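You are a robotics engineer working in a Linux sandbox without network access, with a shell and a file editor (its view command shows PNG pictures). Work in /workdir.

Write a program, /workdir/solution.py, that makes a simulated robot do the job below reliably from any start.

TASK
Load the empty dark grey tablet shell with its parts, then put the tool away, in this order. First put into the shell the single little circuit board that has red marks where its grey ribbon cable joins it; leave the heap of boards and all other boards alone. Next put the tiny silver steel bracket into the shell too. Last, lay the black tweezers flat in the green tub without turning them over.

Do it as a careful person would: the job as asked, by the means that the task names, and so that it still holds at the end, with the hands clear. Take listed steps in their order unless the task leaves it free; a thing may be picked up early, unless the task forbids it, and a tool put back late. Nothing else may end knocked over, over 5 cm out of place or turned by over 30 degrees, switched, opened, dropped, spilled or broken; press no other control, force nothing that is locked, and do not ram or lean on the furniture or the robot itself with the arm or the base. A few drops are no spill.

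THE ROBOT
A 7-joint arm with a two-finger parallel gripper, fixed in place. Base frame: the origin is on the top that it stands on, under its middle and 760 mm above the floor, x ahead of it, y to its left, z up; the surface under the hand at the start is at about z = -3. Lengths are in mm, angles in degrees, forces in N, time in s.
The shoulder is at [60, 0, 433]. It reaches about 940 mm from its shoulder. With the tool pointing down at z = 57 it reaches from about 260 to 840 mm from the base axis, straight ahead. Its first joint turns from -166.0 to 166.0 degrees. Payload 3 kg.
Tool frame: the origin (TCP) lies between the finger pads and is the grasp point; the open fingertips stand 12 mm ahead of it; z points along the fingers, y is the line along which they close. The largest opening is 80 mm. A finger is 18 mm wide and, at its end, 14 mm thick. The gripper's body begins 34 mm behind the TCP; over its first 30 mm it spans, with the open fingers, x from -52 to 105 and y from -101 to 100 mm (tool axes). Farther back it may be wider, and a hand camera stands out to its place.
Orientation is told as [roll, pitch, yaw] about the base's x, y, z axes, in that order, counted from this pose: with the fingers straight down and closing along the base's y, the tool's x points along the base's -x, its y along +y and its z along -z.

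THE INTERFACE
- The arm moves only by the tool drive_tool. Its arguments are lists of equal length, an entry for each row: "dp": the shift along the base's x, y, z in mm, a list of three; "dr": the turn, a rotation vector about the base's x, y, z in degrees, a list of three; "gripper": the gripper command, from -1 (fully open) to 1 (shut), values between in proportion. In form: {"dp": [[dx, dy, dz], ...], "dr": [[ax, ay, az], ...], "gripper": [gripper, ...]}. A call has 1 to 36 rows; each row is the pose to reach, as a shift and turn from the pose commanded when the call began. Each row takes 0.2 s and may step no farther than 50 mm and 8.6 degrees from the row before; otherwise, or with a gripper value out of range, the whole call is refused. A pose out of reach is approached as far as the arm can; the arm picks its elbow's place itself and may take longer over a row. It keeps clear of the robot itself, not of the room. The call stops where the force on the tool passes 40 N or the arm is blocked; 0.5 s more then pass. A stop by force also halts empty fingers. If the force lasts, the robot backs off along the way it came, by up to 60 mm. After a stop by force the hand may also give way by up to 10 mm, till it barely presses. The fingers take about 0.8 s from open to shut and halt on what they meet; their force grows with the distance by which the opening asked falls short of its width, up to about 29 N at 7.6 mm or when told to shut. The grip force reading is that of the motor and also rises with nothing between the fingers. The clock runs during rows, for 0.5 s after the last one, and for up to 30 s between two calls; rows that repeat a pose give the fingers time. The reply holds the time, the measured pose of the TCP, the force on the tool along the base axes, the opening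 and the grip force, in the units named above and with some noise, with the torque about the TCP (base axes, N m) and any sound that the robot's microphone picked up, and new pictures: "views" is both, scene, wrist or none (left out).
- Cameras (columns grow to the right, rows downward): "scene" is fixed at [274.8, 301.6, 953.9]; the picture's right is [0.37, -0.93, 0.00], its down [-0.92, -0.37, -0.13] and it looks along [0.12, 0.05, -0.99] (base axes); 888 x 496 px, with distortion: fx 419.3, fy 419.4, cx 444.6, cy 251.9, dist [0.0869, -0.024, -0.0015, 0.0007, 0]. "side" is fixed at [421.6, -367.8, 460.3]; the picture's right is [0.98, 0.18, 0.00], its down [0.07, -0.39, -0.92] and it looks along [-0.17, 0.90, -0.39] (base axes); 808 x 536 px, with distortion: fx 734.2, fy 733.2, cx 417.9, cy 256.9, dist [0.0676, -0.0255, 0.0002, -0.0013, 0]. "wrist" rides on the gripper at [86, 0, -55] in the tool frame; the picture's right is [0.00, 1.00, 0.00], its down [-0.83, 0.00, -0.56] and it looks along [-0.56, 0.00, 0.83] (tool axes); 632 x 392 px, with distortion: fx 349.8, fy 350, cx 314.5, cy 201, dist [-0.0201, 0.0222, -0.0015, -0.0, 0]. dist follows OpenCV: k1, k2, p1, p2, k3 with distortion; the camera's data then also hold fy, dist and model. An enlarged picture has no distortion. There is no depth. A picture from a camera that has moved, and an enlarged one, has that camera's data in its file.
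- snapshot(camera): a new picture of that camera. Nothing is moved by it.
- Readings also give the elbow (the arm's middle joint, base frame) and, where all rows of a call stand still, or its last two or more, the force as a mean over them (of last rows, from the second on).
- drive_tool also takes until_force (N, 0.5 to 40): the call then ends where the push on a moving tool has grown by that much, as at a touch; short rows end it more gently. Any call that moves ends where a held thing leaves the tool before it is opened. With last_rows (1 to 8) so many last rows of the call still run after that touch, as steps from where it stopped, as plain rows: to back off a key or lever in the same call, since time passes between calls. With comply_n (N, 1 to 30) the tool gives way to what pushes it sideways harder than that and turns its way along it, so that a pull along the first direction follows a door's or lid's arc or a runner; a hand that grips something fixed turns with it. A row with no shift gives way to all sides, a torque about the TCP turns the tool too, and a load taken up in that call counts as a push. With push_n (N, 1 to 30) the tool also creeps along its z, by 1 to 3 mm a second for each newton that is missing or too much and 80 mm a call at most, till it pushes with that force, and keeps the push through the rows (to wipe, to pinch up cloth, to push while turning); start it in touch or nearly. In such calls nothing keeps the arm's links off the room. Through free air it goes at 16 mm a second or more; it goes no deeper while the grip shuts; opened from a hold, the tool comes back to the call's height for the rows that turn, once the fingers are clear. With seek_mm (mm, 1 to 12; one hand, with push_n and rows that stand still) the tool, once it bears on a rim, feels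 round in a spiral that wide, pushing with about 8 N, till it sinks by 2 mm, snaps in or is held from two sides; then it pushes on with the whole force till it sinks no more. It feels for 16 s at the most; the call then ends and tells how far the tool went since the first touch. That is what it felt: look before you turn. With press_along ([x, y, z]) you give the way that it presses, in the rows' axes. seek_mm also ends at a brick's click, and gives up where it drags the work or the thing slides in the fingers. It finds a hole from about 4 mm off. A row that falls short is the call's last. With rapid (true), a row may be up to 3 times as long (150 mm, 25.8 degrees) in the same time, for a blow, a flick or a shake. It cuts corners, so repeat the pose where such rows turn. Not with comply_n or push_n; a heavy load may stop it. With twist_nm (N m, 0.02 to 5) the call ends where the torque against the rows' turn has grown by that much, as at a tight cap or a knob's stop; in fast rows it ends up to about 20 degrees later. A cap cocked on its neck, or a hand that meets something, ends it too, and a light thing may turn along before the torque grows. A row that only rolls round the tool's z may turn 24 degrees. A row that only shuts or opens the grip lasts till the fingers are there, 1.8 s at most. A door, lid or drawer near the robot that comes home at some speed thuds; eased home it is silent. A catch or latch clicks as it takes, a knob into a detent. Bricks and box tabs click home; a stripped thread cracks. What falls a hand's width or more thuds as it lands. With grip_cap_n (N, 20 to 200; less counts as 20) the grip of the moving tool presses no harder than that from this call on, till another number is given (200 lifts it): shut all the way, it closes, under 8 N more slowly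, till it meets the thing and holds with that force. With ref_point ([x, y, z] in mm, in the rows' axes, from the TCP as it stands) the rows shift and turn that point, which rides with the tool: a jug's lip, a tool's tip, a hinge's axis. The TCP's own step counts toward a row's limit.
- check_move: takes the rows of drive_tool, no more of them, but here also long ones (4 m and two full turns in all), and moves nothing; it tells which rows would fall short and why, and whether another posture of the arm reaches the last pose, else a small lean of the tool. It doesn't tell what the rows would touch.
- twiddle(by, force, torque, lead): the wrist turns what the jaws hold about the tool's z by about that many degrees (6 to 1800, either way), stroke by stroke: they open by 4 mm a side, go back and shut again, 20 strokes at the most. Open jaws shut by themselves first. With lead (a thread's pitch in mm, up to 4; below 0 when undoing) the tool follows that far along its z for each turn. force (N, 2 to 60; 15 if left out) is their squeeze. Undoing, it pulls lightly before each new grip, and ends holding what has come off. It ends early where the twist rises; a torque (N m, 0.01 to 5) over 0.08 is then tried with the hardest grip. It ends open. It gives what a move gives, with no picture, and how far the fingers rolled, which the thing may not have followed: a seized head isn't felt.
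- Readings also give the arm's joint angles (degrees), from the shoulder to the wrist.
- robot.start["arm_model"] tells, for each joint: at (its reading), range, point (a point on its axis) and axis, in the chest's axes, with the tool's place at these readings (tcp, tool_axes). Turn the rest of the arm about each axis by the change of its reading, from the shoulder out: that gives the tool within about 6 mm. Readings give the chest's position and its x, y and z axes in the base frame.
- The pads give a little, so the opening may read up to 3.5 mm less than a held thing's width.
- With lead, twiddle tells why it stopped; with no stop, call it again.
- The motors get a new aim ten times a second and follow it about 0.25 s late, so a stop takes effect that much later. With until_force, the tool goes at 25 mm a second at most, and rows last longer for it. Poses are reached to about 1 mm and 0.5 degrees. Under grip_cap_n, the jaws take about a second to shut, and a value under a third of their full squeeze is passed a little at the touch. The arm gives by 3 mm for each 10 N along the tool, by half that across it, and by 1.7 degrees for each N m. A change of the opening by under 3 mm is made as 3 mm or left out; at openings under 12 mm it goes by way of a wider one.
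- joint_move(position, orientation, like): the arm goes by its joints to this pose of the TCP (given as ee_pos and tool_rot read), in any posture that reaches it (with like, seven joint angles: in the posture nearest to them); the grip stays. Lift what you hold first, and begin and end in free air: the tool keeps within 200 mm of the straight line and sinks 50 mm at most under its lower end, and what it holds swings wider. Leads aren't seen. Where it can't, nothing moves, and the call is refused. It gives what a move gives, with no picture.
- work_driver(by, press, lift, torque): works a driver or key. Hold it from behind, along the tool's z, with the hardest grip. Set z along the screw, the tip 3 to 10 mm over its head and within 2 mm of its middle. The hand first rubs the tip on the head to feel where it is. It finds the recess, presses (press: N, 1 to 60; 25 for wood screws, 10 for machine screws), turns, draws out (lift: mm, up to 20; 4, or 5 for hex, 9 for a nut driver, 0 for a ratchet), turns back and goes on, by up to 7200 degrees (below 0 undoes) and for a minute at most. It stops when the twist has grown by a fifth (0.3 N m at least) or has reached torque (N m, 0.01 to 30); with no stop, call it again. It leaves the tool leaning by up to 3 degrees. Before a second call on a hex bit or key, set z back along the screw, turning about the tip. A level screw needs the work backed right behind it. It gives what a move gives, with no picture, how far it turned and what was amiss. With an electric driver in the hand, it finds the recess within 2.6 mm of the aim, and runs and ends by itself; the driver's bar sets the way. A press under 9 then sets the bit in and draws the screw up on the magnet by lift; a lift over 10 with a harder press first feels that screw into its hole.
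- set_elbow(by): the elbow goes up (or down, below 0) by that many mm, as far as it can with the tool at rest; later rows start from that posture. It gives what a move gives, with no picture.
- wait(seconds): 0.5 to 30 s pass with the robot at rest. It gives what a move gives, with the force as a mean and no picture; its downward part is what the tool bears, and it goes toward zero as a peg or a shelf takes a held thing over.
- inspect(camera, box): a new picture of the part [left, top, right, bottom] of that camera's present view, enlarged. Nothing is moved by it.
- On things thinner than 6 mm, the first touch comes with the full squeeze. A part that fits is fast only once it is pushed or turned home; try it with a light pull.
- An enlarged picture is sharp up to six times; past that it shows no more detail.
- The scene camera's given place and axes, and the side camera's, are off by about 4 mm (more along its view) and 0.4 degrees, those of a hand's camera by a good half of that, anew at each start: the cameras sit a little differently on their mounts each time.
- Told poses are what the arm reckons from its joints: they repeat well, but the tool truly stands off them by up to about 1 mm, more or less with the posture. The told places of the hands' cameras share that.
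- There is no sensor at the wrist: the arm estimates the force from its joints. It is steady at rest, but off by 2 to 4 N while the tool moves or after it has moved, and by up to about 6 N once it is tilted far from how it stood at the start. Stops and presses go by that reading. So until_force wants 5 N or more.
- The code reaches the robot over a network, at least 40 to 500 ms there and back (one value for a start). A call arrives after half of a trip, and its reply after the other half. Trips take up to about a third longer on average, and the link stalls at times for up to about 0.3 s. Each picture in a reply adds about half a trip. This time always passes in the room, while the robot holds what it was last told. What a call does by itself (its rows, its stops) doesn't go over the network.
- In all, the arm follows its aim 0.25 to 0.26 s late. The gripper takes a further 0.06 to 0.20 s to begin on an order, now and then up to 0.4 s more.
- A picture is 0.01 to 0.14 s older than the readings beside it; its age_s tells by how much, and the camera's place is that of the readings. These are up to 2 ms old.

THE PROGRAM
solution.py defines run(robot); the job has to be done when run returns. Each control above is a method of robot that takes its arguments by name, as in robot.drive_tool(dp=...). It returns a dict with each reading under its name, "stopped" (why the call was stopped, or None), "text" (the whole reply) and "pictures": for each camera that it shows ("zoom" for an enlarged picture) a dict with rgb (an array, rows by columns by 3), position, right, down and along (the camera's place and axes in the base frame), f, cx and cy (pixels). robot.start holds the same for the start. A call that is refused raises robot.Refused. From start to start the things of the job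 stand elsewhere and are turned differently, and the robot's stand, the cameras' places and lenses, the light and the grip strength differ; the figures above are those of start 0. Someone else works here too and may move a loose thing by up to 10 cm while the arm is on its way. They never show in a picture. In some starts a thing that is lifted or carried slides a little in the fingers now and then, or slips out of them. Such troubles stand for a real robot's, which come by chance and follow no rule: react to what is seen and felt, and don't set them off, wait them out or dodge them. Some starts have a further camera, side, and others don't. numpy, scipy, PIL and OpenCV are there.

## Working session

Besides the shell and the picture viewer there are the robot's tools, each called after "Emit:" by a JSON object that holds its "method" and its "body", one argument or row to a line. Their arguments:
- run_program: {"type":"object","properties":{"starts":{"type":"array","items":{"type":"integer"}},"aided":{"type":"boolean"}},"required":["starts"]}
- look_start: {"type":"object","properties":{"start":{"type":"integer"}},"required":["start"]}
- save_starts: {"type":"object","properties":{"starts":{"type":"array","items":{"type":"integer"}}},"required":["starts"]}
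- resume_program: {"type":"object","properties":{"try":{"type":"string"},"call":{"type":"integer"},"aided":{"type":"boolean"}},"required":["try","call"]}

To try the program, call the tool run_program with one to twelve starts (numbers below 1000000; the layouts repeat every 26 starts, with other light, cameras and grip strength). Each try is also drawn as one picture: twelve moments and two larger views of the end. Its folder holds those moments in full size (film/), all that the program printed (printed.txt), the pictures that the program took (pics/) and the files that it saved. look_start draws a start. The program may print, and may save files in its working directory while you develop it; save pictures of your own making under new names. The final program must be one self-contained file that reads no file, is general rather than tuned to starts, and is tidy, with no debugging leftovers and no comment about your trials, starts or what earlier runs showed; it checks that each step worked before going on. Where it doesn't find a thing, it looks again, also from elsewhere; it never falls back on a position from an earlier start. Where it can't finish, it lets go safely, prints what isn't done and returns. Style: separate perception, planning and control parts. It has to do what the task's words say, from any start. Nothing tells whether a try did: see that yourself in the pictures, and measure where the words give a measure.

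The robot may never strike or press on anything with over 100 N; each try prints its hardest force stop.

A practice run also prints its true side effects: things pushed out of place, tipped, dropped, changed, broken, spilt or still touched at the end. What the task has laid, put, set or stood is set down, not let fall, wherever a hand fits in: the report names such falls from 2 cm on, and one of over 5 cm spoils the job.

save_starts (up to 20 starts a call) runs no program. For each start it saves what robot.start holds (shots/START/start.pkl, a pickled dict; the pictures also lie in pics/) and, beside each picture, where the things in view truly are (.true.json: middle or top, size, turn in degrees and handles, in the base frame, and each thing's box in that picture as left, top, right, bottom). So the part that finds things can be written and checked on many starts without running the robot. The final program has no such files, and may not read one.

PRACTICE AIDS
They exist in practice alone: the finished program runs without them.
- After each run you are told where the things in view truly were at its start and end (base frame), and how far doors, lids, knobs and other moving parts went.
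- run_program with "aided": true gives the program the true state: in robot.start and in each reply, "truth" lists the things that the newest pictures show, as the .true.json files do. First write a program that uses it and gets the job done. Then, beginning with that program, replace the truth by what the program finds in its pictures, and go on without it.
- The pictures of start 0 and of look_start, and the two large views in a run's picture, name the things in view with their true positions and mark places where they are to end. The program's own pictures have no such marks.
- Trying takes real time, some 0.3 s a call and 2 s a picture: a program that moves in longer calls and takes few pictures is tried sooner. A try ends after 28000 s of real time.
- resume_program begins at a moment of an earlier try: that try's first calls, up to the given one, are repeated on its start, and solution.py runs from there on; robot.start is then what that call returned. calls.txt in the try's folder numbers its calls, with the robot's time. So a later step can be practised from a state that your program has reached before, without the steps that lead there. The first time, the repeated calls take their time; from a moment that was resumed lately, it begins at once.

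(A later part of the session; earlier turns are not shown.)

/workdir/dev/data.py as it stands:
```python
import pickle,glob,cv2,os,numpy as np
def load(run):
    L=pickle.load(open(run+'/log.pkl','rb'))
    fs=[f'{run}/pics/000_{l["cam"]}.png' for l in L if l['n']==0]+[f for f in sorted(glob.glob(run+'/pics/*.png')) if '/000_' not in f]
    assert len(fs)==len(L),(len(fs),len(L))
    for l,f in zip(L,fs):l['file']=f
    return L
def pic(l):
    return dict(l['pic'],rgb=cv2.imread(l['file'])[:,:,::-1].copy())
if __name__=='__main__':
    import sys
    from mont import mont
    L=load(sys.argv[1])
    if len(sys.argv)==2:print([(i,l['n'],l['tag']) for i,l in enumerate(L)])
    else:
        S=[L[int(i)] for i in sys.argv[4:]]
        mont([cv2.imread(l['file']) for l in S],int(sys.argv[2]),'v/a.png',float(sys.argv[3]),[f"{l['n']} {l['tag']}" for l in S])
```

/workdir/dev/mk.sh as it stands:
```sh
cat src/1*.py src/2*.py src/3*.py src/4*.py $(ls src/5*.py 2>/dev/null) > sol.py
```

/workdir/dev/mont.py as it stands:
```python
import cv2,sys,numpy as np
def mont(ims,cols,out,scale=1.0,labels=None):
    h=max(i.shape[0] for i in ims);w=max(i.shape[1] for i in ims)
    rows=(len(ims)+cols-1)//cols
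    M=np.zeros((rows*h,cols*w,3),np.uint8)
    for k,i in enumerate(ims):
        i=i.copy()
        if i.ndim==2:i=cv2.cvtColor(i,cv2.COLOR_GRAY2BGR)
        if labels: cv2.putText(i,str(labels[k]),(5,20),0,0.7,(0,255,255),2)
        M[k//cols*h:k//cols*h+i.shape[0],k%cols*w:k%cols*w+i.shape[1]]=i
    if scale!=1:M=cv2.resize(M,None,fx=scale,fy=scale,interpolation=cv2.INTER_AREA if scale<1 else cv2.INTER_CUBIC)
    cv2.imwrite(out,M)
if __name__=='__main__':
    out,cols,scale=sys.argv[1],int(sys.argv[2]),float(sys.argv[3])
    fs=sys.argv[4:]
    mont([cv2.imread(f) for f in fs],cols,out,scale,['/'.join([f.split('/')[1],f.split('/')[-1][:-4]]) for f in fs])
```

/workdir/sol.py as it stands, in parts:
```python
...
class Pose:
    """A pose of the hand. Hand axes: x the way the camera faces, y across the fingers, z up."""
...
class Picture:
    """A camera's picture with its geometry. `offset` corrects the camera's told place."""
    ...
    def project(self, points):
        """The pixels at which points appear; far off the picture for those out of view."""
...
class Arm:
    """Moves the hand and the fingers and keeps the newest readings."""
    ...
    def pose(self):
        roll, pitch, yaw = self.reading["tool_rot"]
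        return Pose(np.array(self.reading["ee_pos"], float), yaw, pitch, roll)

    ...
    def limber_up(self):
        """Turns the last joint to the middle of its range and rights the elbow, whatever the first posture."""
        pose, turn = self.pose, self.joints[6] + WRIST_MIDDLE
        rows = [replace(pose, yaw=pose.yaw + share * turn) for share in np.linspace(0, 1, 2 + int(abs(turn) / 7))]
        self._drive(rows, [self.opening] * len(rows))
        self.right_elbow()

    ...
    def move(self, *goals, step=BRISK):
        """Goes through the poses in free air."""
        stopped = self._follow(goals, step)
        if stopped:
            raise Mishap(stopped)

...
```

```bash
cd /workdir && ls runs/023_start48 runs/023_start48/film shots/48/pics; cat runs/023_start48/printed.txt | head -30; cat dev/spy.py
```

```text
runs/023_start48:
calls.txt
film
film.png
log.pkl
pics
printed.txt
solution.py

runs/023_start48/film:
00_0s.png
01_0s.png
02_12s.png
03_17s.png
04_23s.png
05_28s.png
06_39s.png
07_44s.png
08_49s.png
09_54s.png
10_58s.png
11_58s.png

shots/48/pics:
000_scene.json
000_scene.png
000_scene.true.json
000_side.json
000_side.png
000_side.true.json
000_wrist.json
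000_wrist.png
000_wrist.true.json
0 start 0.0 [-74.5, 327.5, 294.9] [0, 0, 0] Fz 0.0 w 80.0 0.1 q 72 158 71  
   SEEN 1 tub [429.6 496.2] yaw 90 z 0.0 s 0.87 err 3.9 
   SEEN 1 shell [270.  489.7] yaw 79 z 0.0 s 0.64 err 4.4 
   SEEN 1 belt console [771.1 429.8] yaw 179 z 0.0 s 0.80 [0.5, 0.49]
   SEEN 1 sponge [269.4 696.9] yaw 90 z 0.0 s 0.47 err 3.2 
   SEEN 1 tweezers NONE 
2 limber_up None 12.2 [-74.5, 327.6, 294.8] [0, 0, 116] Fz -1.3 w 80.0 0.2 q 72 158 -46  
3 limber_up.right_elbow None 13.3 [-74.4, 327.6, 294.7] [0, 0, 116] Fz -1.3 w 80.0 0.0 q 72 158 -45  
5 locate.view.travel shell 15.9 [-38.9, 361.9, 282.2] [0, 0, 102] Fz -1.8 w 80.0 0.1 q 80 153 -49  ["out of reach, approached as far as the arm can: row 4 (row 4: the arm would meet the robot's body; short by 25.0 mm and 7.0 degrees)"]
6 locate.view.right_elbow shell 17.1 [-39.1, 361.7, 282.3] [0, 0, 102] Fz -1.8 w 80.0 0.1 q 80 153 -49  
   SEEN 8 shell NONE 
9 locate.view.travel shell 19.5 [-39.1, 361.7, 282.3] [0, 0, 102] Fz -1.9 w 80.0 0.1 q 80 153 -49  ["out of reach, approached as far as the arm can: row 1 (row 1: the arm would meet the robot's body; short by 10.0 mm and 1.0 degrees)"]
10 locate.view.right_elbow shell 20.6 [-39.1, 361.7, 282.3] [0, 0, 102] Fz -1.9 w 80.0 0.0 q 80 153 -49  
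   SEEN 12 shell NONE 
13 locate.view.travel shell 23.0 [-39.1, 361.7, 282.3] [0, 0, 102] Fz -1.8 w 80.0 0.0 q 80 153 -49  ["out of reach, approached as far as the arm can: row 1 (row 1: the arm would meet the robot's body; short by 5.0 mm and 2.0 degrees)"]
14 locate.view.right_elbow shell 24.1 [-39.1, 361.7, 282.3] [0, 0, 102] Fz -1.8 w 80.0 0.0 q 80 153 -49  
   SEEN 16 shell NONE 
17 locate.leads.view.travel shell 26.6 [-39.1, 361.7, 282.3] [0, 0, 102] Fz -1.8 w 80.0 0.0 q 80 153 -49  ["out of reach, approached as far as the arm can: row 1 (row 1: the arm would meet the robot's body; short by 9.0 mm and 2.0 degrees)"]
18 locate.leads.view.right_elbow shell 27.7 [-39.1, 361.7, 282.3] [0, 0, 102] Fz -1.8 w 80.0 0.0 q 80 153 -49  
   SEEN 20 shell NONE 
21 locate.leads.view.travel shell 30.2 [-39.1, 361.7, 282.3] [0, 0, 102] Fz -1.9 w 80.0 0.1 q 80 153 -49  ["out of reach, approached as far as the arm can: row 1 (row 1: the arm would meet the robot's body; short by 10.0 mm and 2.0 degrees)"]
22 locate.leads.view.right_elbow shell 31.3 [-39.1, 361.7, 282.3] [0, 0, 102] Fz -1.8 w 80.0 0.0 q 80 153 -49  
   SEEN 24 shell NONE 
25 locate.leads.view.travel shell 33.6 [-39.1, 361.7, 282.3] [0, 0, 102] Fz -1.9 w 80.0 0.1 q 80 153 -49  ["out of reach, approached as far as the arm can: row 1 (row 1: the arm would meet the robot's body; short by 13.0 mm and 2.0 degrees)"]
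26 locate.leads.view.right_elbow shell 34.7 [-39.1, 361.7, 282.3] [0, 0, 102] Fz -1.9 w 80.0 0.0 q 80 153 -49  
   SEEN 28 shell NONE 
29 locate.leads.view.travel shell 37.0 [-39.1, 361.7, 282.3] [0, 0, 102] Fz -1.8 w 80.0 0.0 q 80 153 -49  ["out of reach, approached as far as the arm can: row 1 (row 1: the arm would meet the robot's body; short by 10.0 mm and 2.0 degrees)"]
30 locate.leads.view.right_elbow shell 38.1 [-39.1, 361.7, 282.3] [0, 0, 102] Fz -1.8 w 80.0 0.0 q 80 153 -49  
   SEEN 32 shell NONE 
33 locate.leads.view.travel shell 40.4 [-39.1, 361.7, 282.3] [0, 0, 102] Fz -1.9 w 80.0 0.0 q 80 153 -49  ["out of reach, approached as far as the arm can: row 1 (row 1: the arm would meet the robot's body; short by 9.0 mm and 1.0 degrees)"]


import pickle,time,sys,traceback
NAMES={'returned board':(BOARD,0),'steel bracket':(BRACKET,0),'tweezers':(TWEEZERS,180),'tablet shell':(SHELL,90),'green pass tub inside':(TUB,90),'screw shaker':(SHAKER,0)}
INJECT={}
def _tag():
    f=sys._getframe(2);o=[];k=None
    while f:
        if isinstance(f.f_locals.get('self'),(Job,Arm)) and f.f_code.co_name[0]!='_':
            o.append(f.f_code.co_name);k=k or f.f_locals.get('kind')
        f=f.f_back
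    return '.'.join(x for x in o[::-1] if x not in('put','move'))+' '+str(k)
class Spy:
    def __init__(s,robot):
        s.r=robot;s.start=robot.start;s.Refused=robot.Refused;s.T={};s.log=[];s.tag='start';s.n=0;s.w=80;s.src=None;s.rng=np.random.default_rng(int(robot.start['pictures']['wrist']['rgb'].sum()));s.note('start',robot.start)
    def note(s,name,r):
        seen=[]
        for t in r.get('truth',[]):
            if t['name']=='sponge':
                c=np.array(t['centre'])
                if np.linalg.norm(c-s.__dict__.get('sp',c))>3:print('   SPONGE',c)
                s.sp=c
            if t['name'] in NAMES:
                k,o=NAMES[t['name']];c=t.get('centre',t.get('top'));seen.append(k)
                z=t['foot_top_z'][0] if k in(BOARD,BRACKET) else 0
                if k==TWEEZERS:z=c[2]-4
                new=Thing(k,np.array(c[:2]),t['yaw']+o,z,t.get('tilt',0))
                if k in s.T and (new.shift_from(s.T[k])>2.5 or abs(new.z-s.T[k].z)>2):print('   TRUTH',show(new),'by',round(new.shift_from(s.T[k])))
                s.T[k]=new
        if BOARD in s.T and SPONGE not in s.T:b=s.T[BOARD];s.T[SPONGE]=Thing(SPONGE,b.to_base([0,-20]),b.yaw+90)
        for cam,p in r.get('pictures',{}).items():
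            s.log.append(dict(n=s.n,cam=cam,tag=s.tag,seen=seen,pic={k:v for k,v in p.items() if k!='rgb'},T={k:(*t.xy,t.yaw,t.z,t.score) for k,t in s.T.items()},width=s.w,src=s.src or cam,found=[]))
        if 'ee_pos' in r and name!='snapshot':
            s.w=r['width']
            print(s.n,s.tag,r['time'],np.round(r['ee_pos'],1).tolist(),np.round(r['tool_rot']).astype(int).tolist(),'Fz',r['wrist_force'][2],'w',r['width'],r['grasp_force'],'q',round(r['joint angles'][2]),round(r['joint angles'][3]),round(r['joint angles'][6]),(r['stopped'] or '')[:60],[l for l in r['text'].split('\n') if 'sound' in l or 'short' in l or 'heard' in l] or '')
    def __getattr__(s,name):
        def f(**kw):
            s.n+=1;s.src=kw.get('camera');s.tag=_tag()
            cut=None
            if name=='drive_tool' and 'carry' in s.tag and len(kw['dp'])>8 and INJECT.get(s.tag.split()[1],0)>0:
                INJECT[s.tag.split()[1]]-=1;n=len(kw['dp']);cut=int(s.rng.integers(1,max(2,n*0.85)));g=float(1-2*(s.w+7)/80)
                kw=dict(dp=kw['dp'][:cut+3],dr=kw['dr'][:cut+3]);kw['gripper']=([1.0]*cut+[g]*3)[:len(kw['dp'])];print('INJECT',s.tag,cut,n)
                r=s.r.drive_tool(**kw);s.n+=1;kw=dict(dp=[[0,0,0],[0,0,6]]+[[0,0,12]]*5,dr=[[0,0,0]]*7,gripper=[g,g,g,g,1,1,1])
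            r=getattr(s.r,name)(**kw)
            if cut:r['stopped']='the held thing left the tool'
            s.note(name,r);return r
        return f
def show(t):return f'{t.kind} {t.xy.round(1)} yaw {wrap(t.yaw):.0f} z {t.z} s {t.score:.2f}'
_run=run
def run(robot):
    R=Spy(robot);cand=Bench.candidates
    def candidates(self,picture,kind,*a):
        found=cand(self,picture,kind,*a);t=R.T.get(kind)
        R.log[-1]['found']+=[(x.kind,*x.xy,x.yaw,x.z,x.score) for x in found[:1]]
        print('   SEEN',R.n,show(found[0]) if found else kind+' NONE',*(['err',round(distance(found[0].xy,t.xy) if kind==SHAKER else found[0].shift_from(t),1)] if found and t else []),[round(float(x.score),2) for x in found[1:3]] or '')
        return found
    Bench.candidates=candidates
    def logged(name):
        g=globals()[name]
        def f(*a):
            r=g(*a)
            if r and sys._getframe(1).f_code.co_name not in('plan_transfer',):print('   PLAN',name,r.hold.spot,r.hold.yaw,r.hold.gap,r.pose.at.round(1),round(wrap(r.pose.yaw)),r.pose.pitch,r.pose.roll,'cost',round(r.cost,1),show(r.thing))
            return r
        globals()[name]=f
    logged('plan_transfer');logged('plan_release')
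    try:_run(R)
    except Exception:print('CRASH',traceback.format_exc())
    R.snapshot(camera='scene')
    print('CPU',round(time.process_time()))
    pickle.dump(R.log,open('log.pkl','wb'))
    print('\n'*3+' '*3000)
```

View /workdir/runs/023_start48/film/00_0s.png

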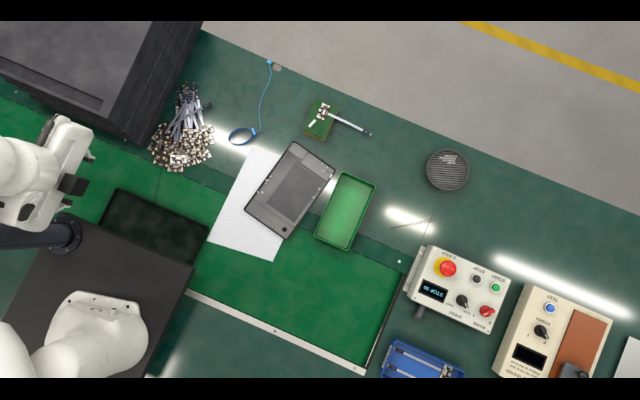

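```bash
cd /workdir && python3 -c "
import pickle,glob,numpy as np
for f in sorted(glob.glob('shots/*/start.pkl'),key=lambda f:int(f.split('/')[1])):
    s=pickle.load(open(f,'rb'));print(f.split('/')[1],np.round(s['ee_pos']),np.round(s['joint angles']),np.round(s['elbow']))
s=pickle.load(open('shots/48/start.pkl','rb'));print(s['arm_model'])
"
```

```text
0 [ 34. 447. 307.] [ 56.  -7.  38. 146.   7.  40.  88.] [ 32.  48. 755.]
1 [-222. -355.  253.] [-125.    2.   -3.  146.    0.   31. -129.] [  2. -75. 746.]
2 [207. 487. 275.] [ 73.   7.   0. 135.  -0.  38.  73.] [ 95. 116. 736.]
3 [ 228. -506.  323.] [-71.   6.  -1. 129.   0.  46. -72.] [  96. -107.  739.]
4 [ 77. 488. 249.] [ 92.   8.  -4. 140.   1.  32.  87.] [ 61. 124. 735.]
5 [412. 148. 314.] [ 20. -18.   2. 157.   1.  41.  22.] [ 41.  -4. 759.]
6 [497. 252. 271.] [ 29.   7.   1. 136.  -0.  37.  30.] [165.  60. 737.]
7 [-147.  375.  250.] [  26.   55.   89.  145.  -69.   62. -195.] [259. 187. 613.]
8 [ 23. 376. 280.] [ 63. -16.  36. 159.  16.  35.  84.] [  7.   2. 755.]
9 [174. 520. 275.] [ 76.  11.   1. 130.  -0.  39.  78.] [ 91. 135. 729.]
10 [447. 149. 262.] [ 18.  -5.   3. 153.   0.  31.  21.] [113.  22. 755.]
11 [  59. -379.  292.] [-90. -15.  -0. 159.  -0.  36. -90.] [ 60.   3. 760.]
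12 [ 210. -394.  231.] [-69.   2.  -0. 152.   0.  26. -69.] [ 92. -85. 747.]
13 [-84. 526. 262.] [130.  15. -24. 128.  10.  38.  98.] [-13. 141. 719.]
14 [280. 361. 324.] [ 57. -12.   2. 150.   0.  42.  58.] [ 66.  13. 759.]
15 [ 68. 540. 271.] [ 98.  12.  -9. 129.   3.  39.  87.] [ 52. 147. 725.]
16 [386. 294. 276.] [ 40.  -3.   2. 149.   0.  34.  42.] [108.  44. 753.]
17 [152. 455. 319.] [ 76.  -5.   3. 142.   0.  42.  78.] [ 70.  56. 755.]
18 [ 23. 558. 264.] [119.  17. -26. 125.  12.  40.  86.] [ 11. 160. 713.]
19 [ 438. -278.  310.] [-36.  -3.  -0. 142.   0.  41. -36.] [114. -39. 753.]
20 [537. -95. 265.] [-50.   7.  38. 140.  -7.  35.  -6.] [165. -45. 739.]
21 [323. 361. 233.] [ 53.   5.   1. 148.  -0.  28.  54.] [124.  87. 741.]
22 [167. 438. 282.] [ 74.  -2.   2. 146.   0.  36.  76.] [ 76.  69. 752.]
23 [ 151. -398.  249.] [-77.  -3.  -0. 155.  -0.  29. -77.] [ 74. -62. 753.]
24 [135. 453. 276.] [ 80.   0.   1. 145.   0.  35.  80.] [ 74.  81. 749.]
25 [ 322. -308.  290.] [-49. -10.  -1. 154.  -0.  36. -49.] [ 75. -19. 759.]
48 [-74. 328. 295.] [ 47. -52.  72. 158.  58.  61.  71.] [-155. -116.  650.]
1001 [291. 458. 220.] [ 64.  15.  -1. 135.   1.  30.  63.] [131. 145. 717.]
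1002 [214. 454. 320.] [ 70.  -2.   2. 139.   0.  43.  71.] [ 82.  66. 752.]
1003 [202. 412. 237.] [ 70.   2.   1. 150.  -0.  28.  71.] [ 91.  90. 745.]
1004 [473. 300. 294.] [ 35.   5.   1. 134.  -0.  40.  36.] [150.  64. 740.]
1005 [198. 447. 318.] [ 70.  -4.   2. 142.   0.  42.  73.] [ 77.  58. 754.]
1006 [-12. 426. 327.] [ 52. -16.  48. 147.  17.  45.  87.] [ -9.  12. 752.]
1007 [ 474. -102.  306.] [ 22. -11. -37. 150. -11.  40.  -6.] [ 82. -45. 756.]
1008 [ 523. -201.  226.] [-22.  13.  -1. 137.   0.  30. -24.] [199. -59. 723.]
1009 [ 64. 544. 305.] [ 97.   9.  -7. 127.   2.  44.  88.] [ 55. 131. 732.]
1010 [401. 273. 278.] [ 36.  -4.   3. 149.   0.  35.  38.] [108.  40. 754.]
1011 [ -82. -378.  318.] [-110.  -14.   -1.  153.   -0.   41. -111.] [ 59.   0. 760.]
1012 [231. 393. 264.] [ 65.  -3.   2. 151.   0.  32.  66.] [ 87.  62. 753.]
1013 [  56. -477.  294.] [-90.   0.  -1. 141.   0.  39. -90.] [ 59. -84. 749.]
1014 [543. 101. 313.] [ 12.   1.   0. 137.   0.  42.  12.] [144.  18. 748.]
1015 [-240. -352.  225.] [-125.    8.   -6.  145.    2.   28. -132.] [-17. -98. 735.]
1016 [229. 349. 220.] [ 63.  -1.   1. 159.   0.  22.  64.] [ 93.  69. 751.]
1017 [476. -94. 311.] [ 15. -11. -28. 150.  -8.  40.  -7.] [ 80. -35. 757.]
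1018 [382. 242. 226.] [ 37.  -0.   0. 156.   0.  24.  37.] [125.  49. 749.]
1019 [469. 125. 232.] [ 16.   2.   1. 151.  -0.  26.  17.] [151.  27. 746.]
{'at': [47.17, -51.53, 71.46, 158.23, 58.02, 60.83, 70.93], 'range': [[-164.0, 164.0], [-99.0, 99.0], [-164.0, 164.0], [6.0, 174.0], [-164.0, 164.0], [-33.0, 179.0], [-209.0, 119.0]], 'point': [[60.0, 0.0, 0.0], [60.0, 0.0, 0.0], [-108.2, -181.4, 196.6], [-154.5, -116.3, 217.2], [-103.8, 243.9, 68.9], [-103.8, 243.9, 68.9], [-74.8, 327.2, -37.9]], 'axis': [[0.0, 0.0, 1.0], [-0.7333, 0.6799, 0.0], [-0.5323, -0.5741, 0.6221], [-0.6342, -0.2164, -0.7423], [0.2863, 0.8261, -0.4854], [-0.9451, 0.3268, -0.0013], [0.002, 0.0017, -1.0]], 'slides': [False, False, False, False, False, False, False], 'tcp': [-74.6, 327.4, -137.9], 'tool_axes': [[-1.0, 0.0, -0.002], [0.0, 1.0, 0.0017], [0.002, 0.0017, -1.0]]}
```

```bash
cd /workdir && cat > dev/x4.py <<'E'


def run(robot):
    arm=Arm(robot);p=arm.pose
    ok=[]
    for az in (100,80,60,30,0,130,160):
      for r in (350,500,700):
        for z in (300,600):
            at=np.array([60+r*np.cos(np.radians(az)),r*np.sin(np.radians(az)),z])
            t=robot.check_move(dp=[(at-p.at).tolist()],dr=[[0,0,az]],gripper=[-1])['text']
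            print(az,r,z,t[t.find('(row 1:')+8:][:230].replace("the arm would meet the robot's body",'BODY').replace('no clear posture reaches the last pose from here','NOPOST').replace('degrees about the base axes','').replace('it does with the tool turned by',''))
E
bash dev/mk.sh; cat sol.py dev/x4.py > solution.py
PYTHONPATH=dev python3 -c "
from ds import *
st=pickle.load(open('shots/48/start.pkl','rb'));P=Picture(st['pictures']['scene'])
im=P.rgb.astype(np.uint8)[:,:,::-1].copy()
for p in [(-165,165,105),(165,165,105),(0,165,105),(0,0,105),(60,0,105),(-74,328,295)]:print(p,P.project(p)*640/888+[0,21])
P=Picture(st['pictures']['side']);print(P.place,P.axes)
"
```

```text
Traceback (most recent call last):
  File "<string>", line 2, in <module>
    from ds import *
  File "/workdir/dev/ds.py", line 2, in <module>
    from sol import *
  File "/workdir/sol.py", line 12, in <module>
    import cv2
ModuleNotFoundError: No module named 'cv2'
```

Emit:
{"method": "run_program", "body": {
  "starts": [48],
  "aided": true
}}

```text
start 48: the program ran to its end; ended at 13 s after 42 calls; force stops 0; side effects: none; picture: runs/028_start48/film.png
truly, at the start (base frame, mm): returned board middle [270.0, 720.0, 34.0], turned 0.0 degrees; tablet shell middle [272.0, 493.0, 5.0], turned 169.0 degrees; steel bracket middle [256.0, 679.0, 34.0], turned 72.0 degrees; tweezers middle [615.0, 543.0, 4.0], turned -145.0 degrees; green pass tub inside top [430.0, 500.0, 2.0], turned 180.0 degrees; face-down charging board middle [-77.0, 423.0, 2.0], turned 97.0 degrees; face-down charging board middle [-88.0, 441.0, 8.0], turned 90.0 degrees; charging board middle [-37.0, 423.0, 3.0], turned 112.0 degrees; charging board middle [-36.0, 447.0, 10.0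], turned 116.0 degrees; face-down charging board middle [-53.0, 444.0, 5.0], turned 109.0 degrees; belt tray middle [-18.0, 233.0, 4.0], turned 180.0 degrees; charging board middle [-77.0, 457.0, 7.0], turned 96.0 degrees; charging board middle [-105.0, 447.0, 3.0], turned 84.0 degrees; charging board middle [-80.0, 477.0, 14.0], turned 87.0 degrees; charging board middle [-56.0, 476.0, 14.0], turned 105.0 degrees; face-down charging board middle [-96.0, 482.0, 15.0], turned 83.0 degrees
truly, at the end (base frame, mm): returned board middle [270.0, 720.0, 34.0], turned 0.0 degrees; tablet shell middle [272.0, 493.0, 5.0], turned 169.0 degrees; steel bracket middle [256.0, 679.0, 34.0], turned 72.0 degrees; tweezers middle [615.0, 543.0, 4.0], turned -145.0 degrees; green pass tub inside top [430.0, 500.0, 2.0], turned 180.0 degrees; face-down charging board middle [-77.0, 423.0, 2.0], turned 97.0 degrees; face-down charging board middle [-88.0, 441.0, 8.0], turned 90.0 degrees; charging board middle [-37.0, 423.0, 3.0], turned 112.0 degrees; charging board middle [-36.0, 447.0, 10.0], turned 116.0 degrees; face-down charging board middle [-53.0, 444.0, 5.0], turned 109.0 degrees; belt tray middle [-18.0, 233.0, 4.0], turned 180.0 degrees; charging board middle [-77.0, 457.0, 7.0], turned 96.0 degrees; charging board middle [-105.0, 447.0, 3.0], turned 84.0 degrees; charging board middle [-80.0, 477.0, 14.0], turned 87.0 degrees; charging board middle [-56.0, 476.0, 14.0], turned 105.0 degrees; face-down charging board middle [-96.0, 482.0, 15.0], turned 83.0 degrees
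DY; short by 445.0 mm and 53.0 degrees; another posture of the arm reaches the last pose)
60 700 300 BODY; short by 512.0 mm and 55.0 degrees; another posture of the arm reaches the last pose)
60 700 600 BODY; short by 586.0 mm and 55.0 degrees; another posture of the arm reaches the last pose)
30 350 300 BODY; short by 392.0 mm and 25.0 degrees; another posture of the arm reaches the last pose)
30 350 600 BODY; short by 471.0 mm and 25.0 degrees; another posture of the arm reaches the last pose)
30 500 300 BODY; short by 513.0 mm and 27.0 degrees; another posture of the arm reaches the last pose)
30 500 600 BODY; short by 587.0 mm and 27.0 degrees; another posture of the arm reaches the last pose)
30 700 300 BODY; short by 692.0 mm and 28.0 degrees; another posture of the arm reaches the last pose)
30 700 600 BODY; short by 742.0 mm and 27.0 degrees; another posture of the arm reaches the last pose)
0 350 300 BODY; short by 524.0 mm and 0.0 degrees; another posture of the arm reaches the last pose)
0 350 600 BODY; short by 587.0 mm and 0.0 degrees; another posture of the arm reaches the last pose)
0 500 300 BODY; short by 655.0 mm and 0.0 degrees; another posture of the arm reaches the last pose)
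0 500 600 BODY; short by 702.0 mm and 0.0 degrees; another posture of the arm reaches the last pose)
0 700 300 BODY; short by 834.0 mm and 0.0 degrees; another posture of the arm reaches the last pose)
0 700 600 BODY; short by 871.0 mm and 0.0 degrees; another posture of the arm reaches the last pose)
130 350 300 BODY; short by 93.0 mm and 111.0 degrees; another posture of the arm reaches the last pose)
130 350 600 BODY; short by 276.0 mm and 111.0 degrees; another posture of the arm reaches the last pose)
130 500 300 ow is in reach
130 500 600 ow is in reach
130 700 300 ow is in reach
130 700 600 BODY; short by 80.0 mm and 21.0 degrees; NOPOST;  [11.0, 10.0, 0.0] )
160 350 300 BODY; short by 275.0 mm and 155.0 degrees; another posture of the arm reaches the last pose)
160 350 600 BODY; short by 402.0 mm and 154.0 degrees; another posture of the arm reaches the last pose)
160 500 300 BODY; short by 356.0 mm and 154.0 degrees; another posture of the arm reaches the last pose)
160 500 600 BODY; short by 463.0 mm and 155.0 degrees; another posture of the arm reaches the last pose)
160 700 300 BODY; short by 509.0 mm and 154.0 degrees; another posture of the arm reaches the last pose)
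160 700 600 BODY; short by 588.0 mm and 154.0 degrees; NOPOST;  [5.0, 14.0, 0.0] )
```

```bash
cd /workdir && head -20 runs/028_start48/printed.txt; echo $PYTHONPATH; cat > dev/x4.py <<'E'


def run(robot):
    arm=Arm(robot)
    def P(az,r,z):return Pose(np.array([60+r*np.cos(np.radians(az)),r*np.sin(np.radians(az)),z]),az)
    arm.limber_up()
    for out in (None,(120,450,350),(130,550,400)):
      if out:arm.move(P(*out));print('out',arm.pose.at,arm.joints,arm.reading['elbow'])
      for az in (90,70,40):
        for r in (400,550):
          for z in (320,450):
            g=P(az,r,z)
            try:
                arm.reading=robot.joint_move(position=g.at.tolist(),orientation=[0,0,az],like=[az,0,0,140,0,40,0])
                print('OK',az,r,z,arm.reading['text']);return
            except robot.Refused as e:print(az,r,z,str(e)[:80])
E
cat sol.py dev/x4.py > solution.py
```

```text
100 350 300 BODY; short by 23.0 mm and 30.0 degrees; another posture of the arm reaches the last pose)
100 350 600 BODY; short by 139.0 mm and 44.0 degrees; another posture of the arm reaches the last pose)
100 500 300 BODY; short by 104.0 mm and 60.0 degrees; another posture of the arm reaches the last pose)
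100 500 600 BODY; short by 232.0 mm and 66.0 degrees; another posture of the arm reaches the last pose)
100 700 300 BODY; short by 130.0 mm and 35.0 degrees; another posture of the arm reaches the last pose)
100 700 600 BODY; short by 206.0 mm and 44.0 degrees; another posture of the arm reaches the last pose)
80 350 300 BODY; short by 146.0 mm and 60.0 degrees; another posture of the arm reaches the last pose)
80 350 600 BODY; short by 266.0 mm and 59.0 degrees; another posture of the arm reaches the last pose)
80 500 300 BODY; short by 230.0 mm and 67.0 degrees; another posture of the arm reaches the last pose)
80 500 600 BODY; short by 339.0 mm and 66.0 degrees; another posture of the arm reaches the last pose)
80 700 300 BODY; short by 388.0 mm and 70.0 degrees; another posture of the arm reaches the last pose)
80 700 600 BODY; short by 475.0 mm and 70.0 degrees; another posture of the arm reaches the last pose)
60 350 300 BODY; short by 255.0 mm and 49.0 degrees; another posture of the arm reaches the last pose)
60 350 600 BODY; short by 363.0 mm and 50.0 degrees; another posture of the arm reaches the last pose)
60 500 300 BODY; short by 349.0 mm and 52.0 degrees; another posture of the arm reaches the last pose)
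60 500 600 BODY; short by 445.0 mm and 53.0 degrees; another posture of the arm reaches the last pose)
60 700 300 BODY; short by 512.0 mm and 55.0 degrees; another posture of the arm reaches the last pose)
60 700 600 BODY; short by 586.0 mm and 55.0 degrees; another posture of the arm reaches the last pose)
30 350 300 BODY; short by 392.0 mm and 25.0 degrees; another posture of the arm reaches the last pose)
30 350 600 BODY; short by 471.0 mm and 25.0 degrees; another posture of the arm reaches the last pose)
```

Emit:
{"method": "run_program", "body": {
  "starts": [48],
  "aided": true
}}

```text
start 48: the program ran to its end; ended at 21 s after 41 calls; force stops 0; side effects: none; picture: runs/029_start48/film.png
truly, at the start (base frame, mm): returned board middle [270.0, 720.0, 34.0], turned 0.0 degrees; tablet shell middle [272.0, 493.0, 5.0], turned 169.0 degrees; steel bracket middle [256.0, 679.0, 34.0], turned 72.0 degrees; tweezers middle [615.0, 543.0, 4.0], turned -145.0 degrees; green pass tub inside top [430.0, 500.0, 2.0], turned 180.0 degrees; face-down charging board middle [-77.0, 423.0, 2.0], turned 97.0 degrees; face-down charging board middle [-88.0, 441.0, 8.0], turned 90.0 degrees; charging board middle [-37.0, 423.0, 3.0], turned 112.0 degrees; charging board middle [-36.0, 447.0, 10.0], turned 116.0 degrees; face-down charging board middle [-53.0, 444.0, 5.0], turned 109.0 degrees; belt tray middle [-18.0, 233.0, 4.0], turned 180.0 degrees; charging board middle [-77.0, 457.0, 7.0], turned 96.0 degrees; charging board middle [-105.0, 447.0, 3.0], turned 84.0 degrees; charging board middle [-80.0, 477.0, 14.0], turned 87.0 degrees; charging board middle [-56.0, 476.0, 14.0], turned 105.0 degrees; face-down charging board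 middle [-96.0, 482.0, 15.0], turned 83.0 degrees
truly, at the end (base frame, mm): returned board middle [270.0, 720.0, 34.0], turned 0.0 degrees; tablet shell middle [272.0, 493.0, 5.0], turned 169.0 degrees; steel bracket middle [256.0, 679.0, 34.0], turned 72.0 degrees; tweezers middle [615.0, 543.0, 4.0], turned -145.0 degrees; green pass tub inside top [430.0, 500.0, 2.0], turned 180.0 degrees; cover tray middle [-282.0, 660.0, 185.0], turned 1.0 degrees; foam tray middle [-285.0, 656.0, 144.0], turned -179.0 degrees; foam tray middle [-283.0, 650.0, 103.0], turned -180.0 degrees; foam tray middle [-286.0, 646.0, 62.0], turned -180.0 degrees; face-down charging board middle [-96.0, 482.0, 15.0], turned 83.0 degrees; charging board middle [-104.0, 476.0, 8.0], turned 80.0 degrees; charging board middle [-105.0, 447.0, 3.0], turned 84.0 degrees; foam tray middle [-283.0, 638.0, 21.0], turned -180.0 degrees; face-down charging board middle [-88.0, 441.0, 8.0], turned 90.0 degrees; face-down charging board middle [-103.0, 505.0, 9.0], turned 54.0 degrees; charging board middle [-80.0, 477.0, 14.0], turned 87.0 degrees
truly, parts that move: ribbon cable turns from 0 (shut) to 120 (open) degrees: -8.7 at the start, -8.7 to -8.7 on the way, -8.7 at the end
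90 400 320 it found no way there; nothing moved
90 400 450 it found no way there; nothing moved
90 550 320 it found no way there; nothing moved
90 550 450 it found no way there; nothing moved
70 400 320 it found no way there; nothing moved
70 400 450 it found no way there; nothing moved
70 550 320 it found no way there; nothing moved
70 550 450 it found no way there; nothing moved
40 400 320 it found no way there; nothing moved
40 400 450 it found no way there; nothing moved
40 550 320 it found no way there; nothing moved
40 550 450 it found no way there; nothing moved
out [-164.9  389.7  350.3] [ 38.6 -49.3  76.1 139.2  52.3  67.7 -38.3] [-167.1, -79.1, 654.1]
90 400 320 it found no way there; nothing moved
90 400 450 it found no way there; nothing moved
90 550 320 it found no way there; nothing moved
90 550 450 it found no way there; nothing moved
70 400 320 it found no way there; nothing moved
70 400 450 it found no way there; nothing moved
70 550 320 it found no way there; nothing moved
70 550 450 it found no way there; nothing moved
40 400 320 it found no way there; nothing moved
40 400 450 it found no way there; nothing moved
40 550 320 it found no way there; nothing moved
40 550 450 it found no way there; nothing moved
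out [-293.8  421.1  400.1] [ 29.5 -46.4  85.7 116.7  48.3  75.3 -32.7] [-176.1, -39.1, 655.9]
90 400 320 it found no way there; nothing moved
90 400 450 it found no way there; nothing moved
90 550 320 it found no way there; nothing moved
90 550 450 it found no way there; nothing moved
70 400 320 it found no way there; nothing moved
70 400 450 it found no way there; nothing moved
70 550 320 it found no way there; nothing moved
70 550 450 it found no way there; nothing moved
40 400 320 it found no way there; nothing moved
40 400 450 it found no way there; nothing moved
40 550 320 it found no way there; nothing moved
40 550 450 it found no way there; nothing moved
```

```bash
cd /workdir && PYTHONPATH=$PYTHONPATH:dev python3 -c "
from ds import *
st=pickle.load(open('shots/48/start.pkl','rb'));P=Picture(st['pictures']['scene'])
print(P.place)
for p in [(-165,165,105),(165,165,105),(0,165,105),(-60,165,105),(0,0,105),(60,0,105),(-74,328,295)]:print(p,P.project(p)*640/888+[0,21])
ims=[cv2.resize(cv2.imread(f'shots/{s}/pics/000_scene.png'),(888,496)) for s in (48,0,13,20)]
cv2.imwrite('v/a.png',np.vstack([np.hstack(ims[:2]),np.hstack(ims[2:])]))
"
```

```text
[ 388.6  430.8 1042. ]
(-165, 165, 105) [ 62.72033248 236.68535376]
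(165, 165, 105) [190.81877561 291.69383895]
(0, 165, 105) [127.40124333 264.23806222]
(-60, 165, 105) [104.04536808 254.24867783]
(0, 0, 105) [ 94.96275094 329.74164758]
(60, 0, 105) [118.61832564 339.87718697]
(-74, 328, 295) [ 78.66530995 179.96978737]
```

View /workdir/v/a.png

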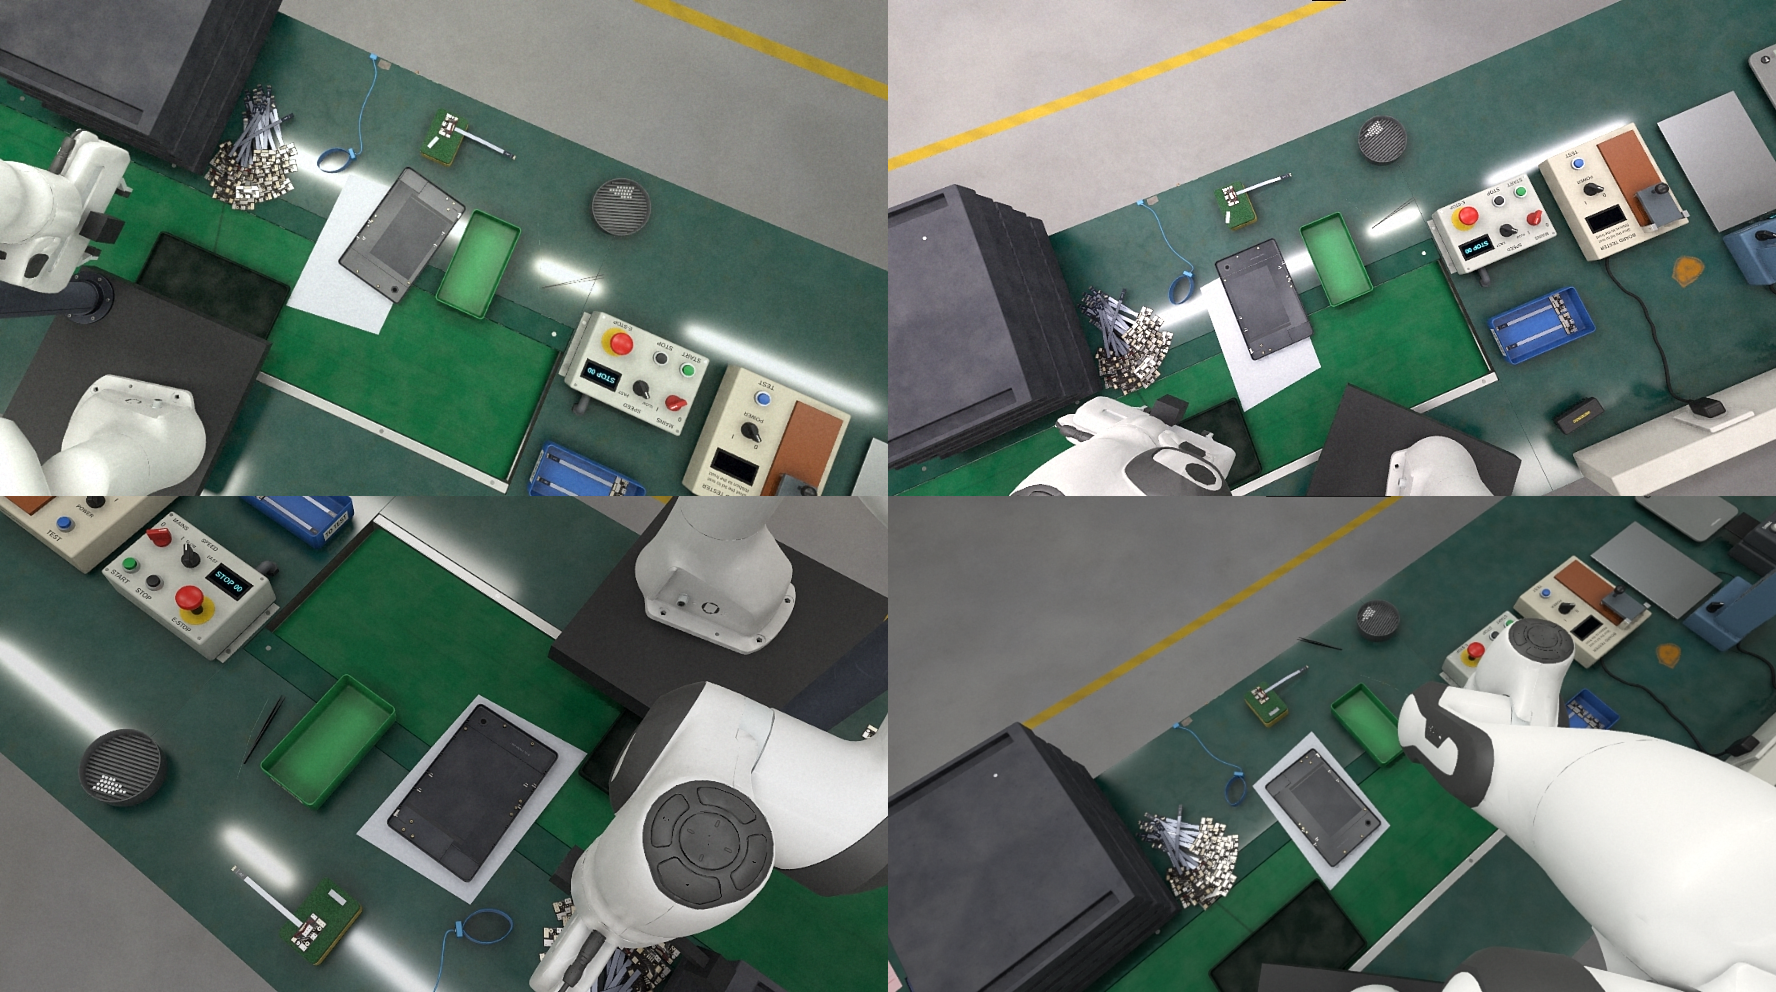

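```bash
cd /workdir && cat runs/024_start48/printed.txt | cut -c1-250 | head -30; cat runs/026_start48/printed.txt | cut -c1-250| head -30; PYTHONPATH=$PYTHONPATH:dev python3 -c "
import cv2,numpy as np,glob
fs=sorted(glob.glob('runs/029_start48/film/*.png'));print(fs)
ims=[cv2.imread(fs[-1]),cv2.resize(cv2.imread('shots/48/pics/000_side.png'),(640,400))]
cv2.imwrite('v/a.png',np.hstack(ims))
"
```

```text
start [-74.5, 327.5, 294.9] [0.1, -0.1, 0.0] [ 47. -52.  72. 158.  58.  61.  71.] [-155.1, -115.9, 650.0] 
turn [-74.5, 327.2, 294.6] [0.2, 0.0, 116.2] [ 47. -52.  72. 158.  59.  62. -46.] [-158.1, -116.0, 646.9] 
elbow [-74.4, 327.3, 294.6] [0.1, 0.0, 116.0] [ 47. -52.  72. 158.  59.  62. -46.] [-158.1, -116.0, 646.9] 
time: 14.5
ee_pos: [-74.4, 327.3, 294.6]
tool_rot: [0.1, 0.0, 116.0]
wrist_force: [1.9, -0.9, -0.3]
wrist_torque: [0.1, 0.08, 0.11]
width: 80.0
grasp_force: 0.0
joint angles: [46.6, -52.3, 71.8, 158.1, 58.7, 61.7, -45.6]
elbow: [-158.1, -116.0, 646.9]
out of reach, approached as far as the arm can: 
as now REFUSED it found no way there; nothing moved
canon REFUSED it found no way there; nothing moved
Pose(at=array([192.83557272, 438.26714427, 270.        ]), yaw=np.float64(33.7), pitch=np.float64(0.0), roll=np.float64(0.0))
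view REFUSED it found no way there; nothing moved
view any REFUSED it found no way there; nothing moved
start [-74.5, 327.5, 294.9] [0.1, -0.1, 0.0] [ 47. -52.  72. 158.  58.  61.  71.] [-155.1, -115.9, 650.0] []
0 would fall short: row 4, 5, 6, 7, 8 (row 4: the arm would meet the robot's body; short by 8.0 mm and 0.0 degre
45 would fall short: row 4, 5, 6, 7, 8 (row 4: the arm would meet the robot's body; short by 7.0 mm and 0.0 degre
90 every row is in reach
135 every row is in reach
180 would fall short: row 3, 4, 5, 6, 7, 8 (row 3: the arm would meet the robot's body; short by 8.0 mm and 0.0 de
225 would fall short: row 1, 2, 3, 4, 5, 6, 7, 8 (row 1: the arm would meet the robot's body; short by 4.0 mm and 
270 would fall short: row 1, 2, 3, 4, 5, 6, 7, 8 (row 1: the arm would meet the robot's body; short by 5.0 mm and 
315 would fall short: row 5, 6, 7, 8 (row 5: the arm would meet the robot's body; short by 15.0 mm and 0.0 degrees
step [-29.9, 327.0, 294.5] [0.1, 0.0, 0.0] [ 36. -72.  75. 159.  70.  78.  56.] [-225.1, -108.0, 550.9] []
elbow [-30.2, 327.1, 294.6] [0.1, -0.1, 0.0] [ 36. -72.  75. 159.  70.  78.  57.] [-225.0, -108.1, 550.0] []
as now REFUSED
step [-30.2, 327.0, 294.6] [0.1, -0.1, 0.0] [ 36. -72.  75. 159.  70.  78.  57.] [-225.0, -108.1, 550.0] ["w 1 (row 1: the arm would meet the robot's body; short by 15.0 mm and 0.0 degrees)"]
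elbow [-30.2, 327.0, 294.6] [0.1, -0.1, 0.0] [ 36. -72.  75. 159.  70.  78.  57.] [-225.0, -108.1, 550.0] []
as now REFUSED
step [-29.4, 327.6, 294.5] [0.1, -0.1, -0.1] [ 36. -72.  75. 159.  70.  78.  56.] [-225.1, -107.1, 550.9] ["w 1 (row 1: the arm would meet the robot's body; short by 14.0 mm and 0.0 degrees)"]
elbow [-29.4, 327.6, 294.5] [0.1, -0.1, 0.0] [ 36. -72.  75. 159.  70.  78.  56.] [-225.1, -107.1, 550.9] []
as now REFUSED
step [-29.4, 327.6, 294.5] [0.1, -0.1, 0.0] [ 36. -72.  75. 159.  70.  78.  56.] [-225.1, -107.1, 550.9] ["w 1 (row 1: the arm would meet the robot's body; short by 15.0 mm and 0.0 degrees)"]
elbow [-29.4, 327.6, 294.5] [0.1, -0.1, 0.0] [ 36. -72.  75. 159.  70.  78.  56.] [-225.1, -107.1, 550.9] []
as now REFUSED
step [-29.4, 327.6, 294.5] [0.1, -0.1, 0.0] [ 36. -72.  75. 159.  70.  78.  56.] [-225.1, -107.1, 550.9] ["w 1 (row 1: the arm would meet the robot's body; short by 15.0 mm and 0.0 degrees)"]
elbow [-29.4, 327.6, 294.5] [0.1, -0.1, 0.0] [ 36. -72.  75. 159.  70.  78.  56.] [-225.1, -107.1, 550.9] []
as now REFUSED
step [-29.4, 327.6, 294.5] [0.1, -0.1, 0.0] [ 36. -72.  75. 159.  70.  78.  56.] [-225.1, -107.1, 550.9] ["w 1 (row 1: the arm would meet the robot's body; short by 15.0 mm and 0.0 degrees)"]
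elbow [-29.4, 327.6, 294.5] [0.1, -0.1, 0.0] [ 36. -72.  75. 159.  70.  78.  56.] [-225.1, -107.1, 550.9] []
as now REFUSED
['runs/029_start48/film/00_0s.png', 'runs/029_start48/film/01_0s.png', 'runs/029_start48/film/02_5s.png', 'runs/029_start48/film/03_5s.png', 'runs/029_start48/film/04_5s.png', 'runs/029_start48/film/05_11s.png', 'runs/029_start48/film/06_11s.png', 'runs/029_start48/film/07_17s.png', 'runs/029_start48/film/08_17s.png', 'runs/029_start48/film/09_17s.png', 'runs/029_start48/film/10_21s.png', 'runs/029_start48/film/11_21s.png']
```

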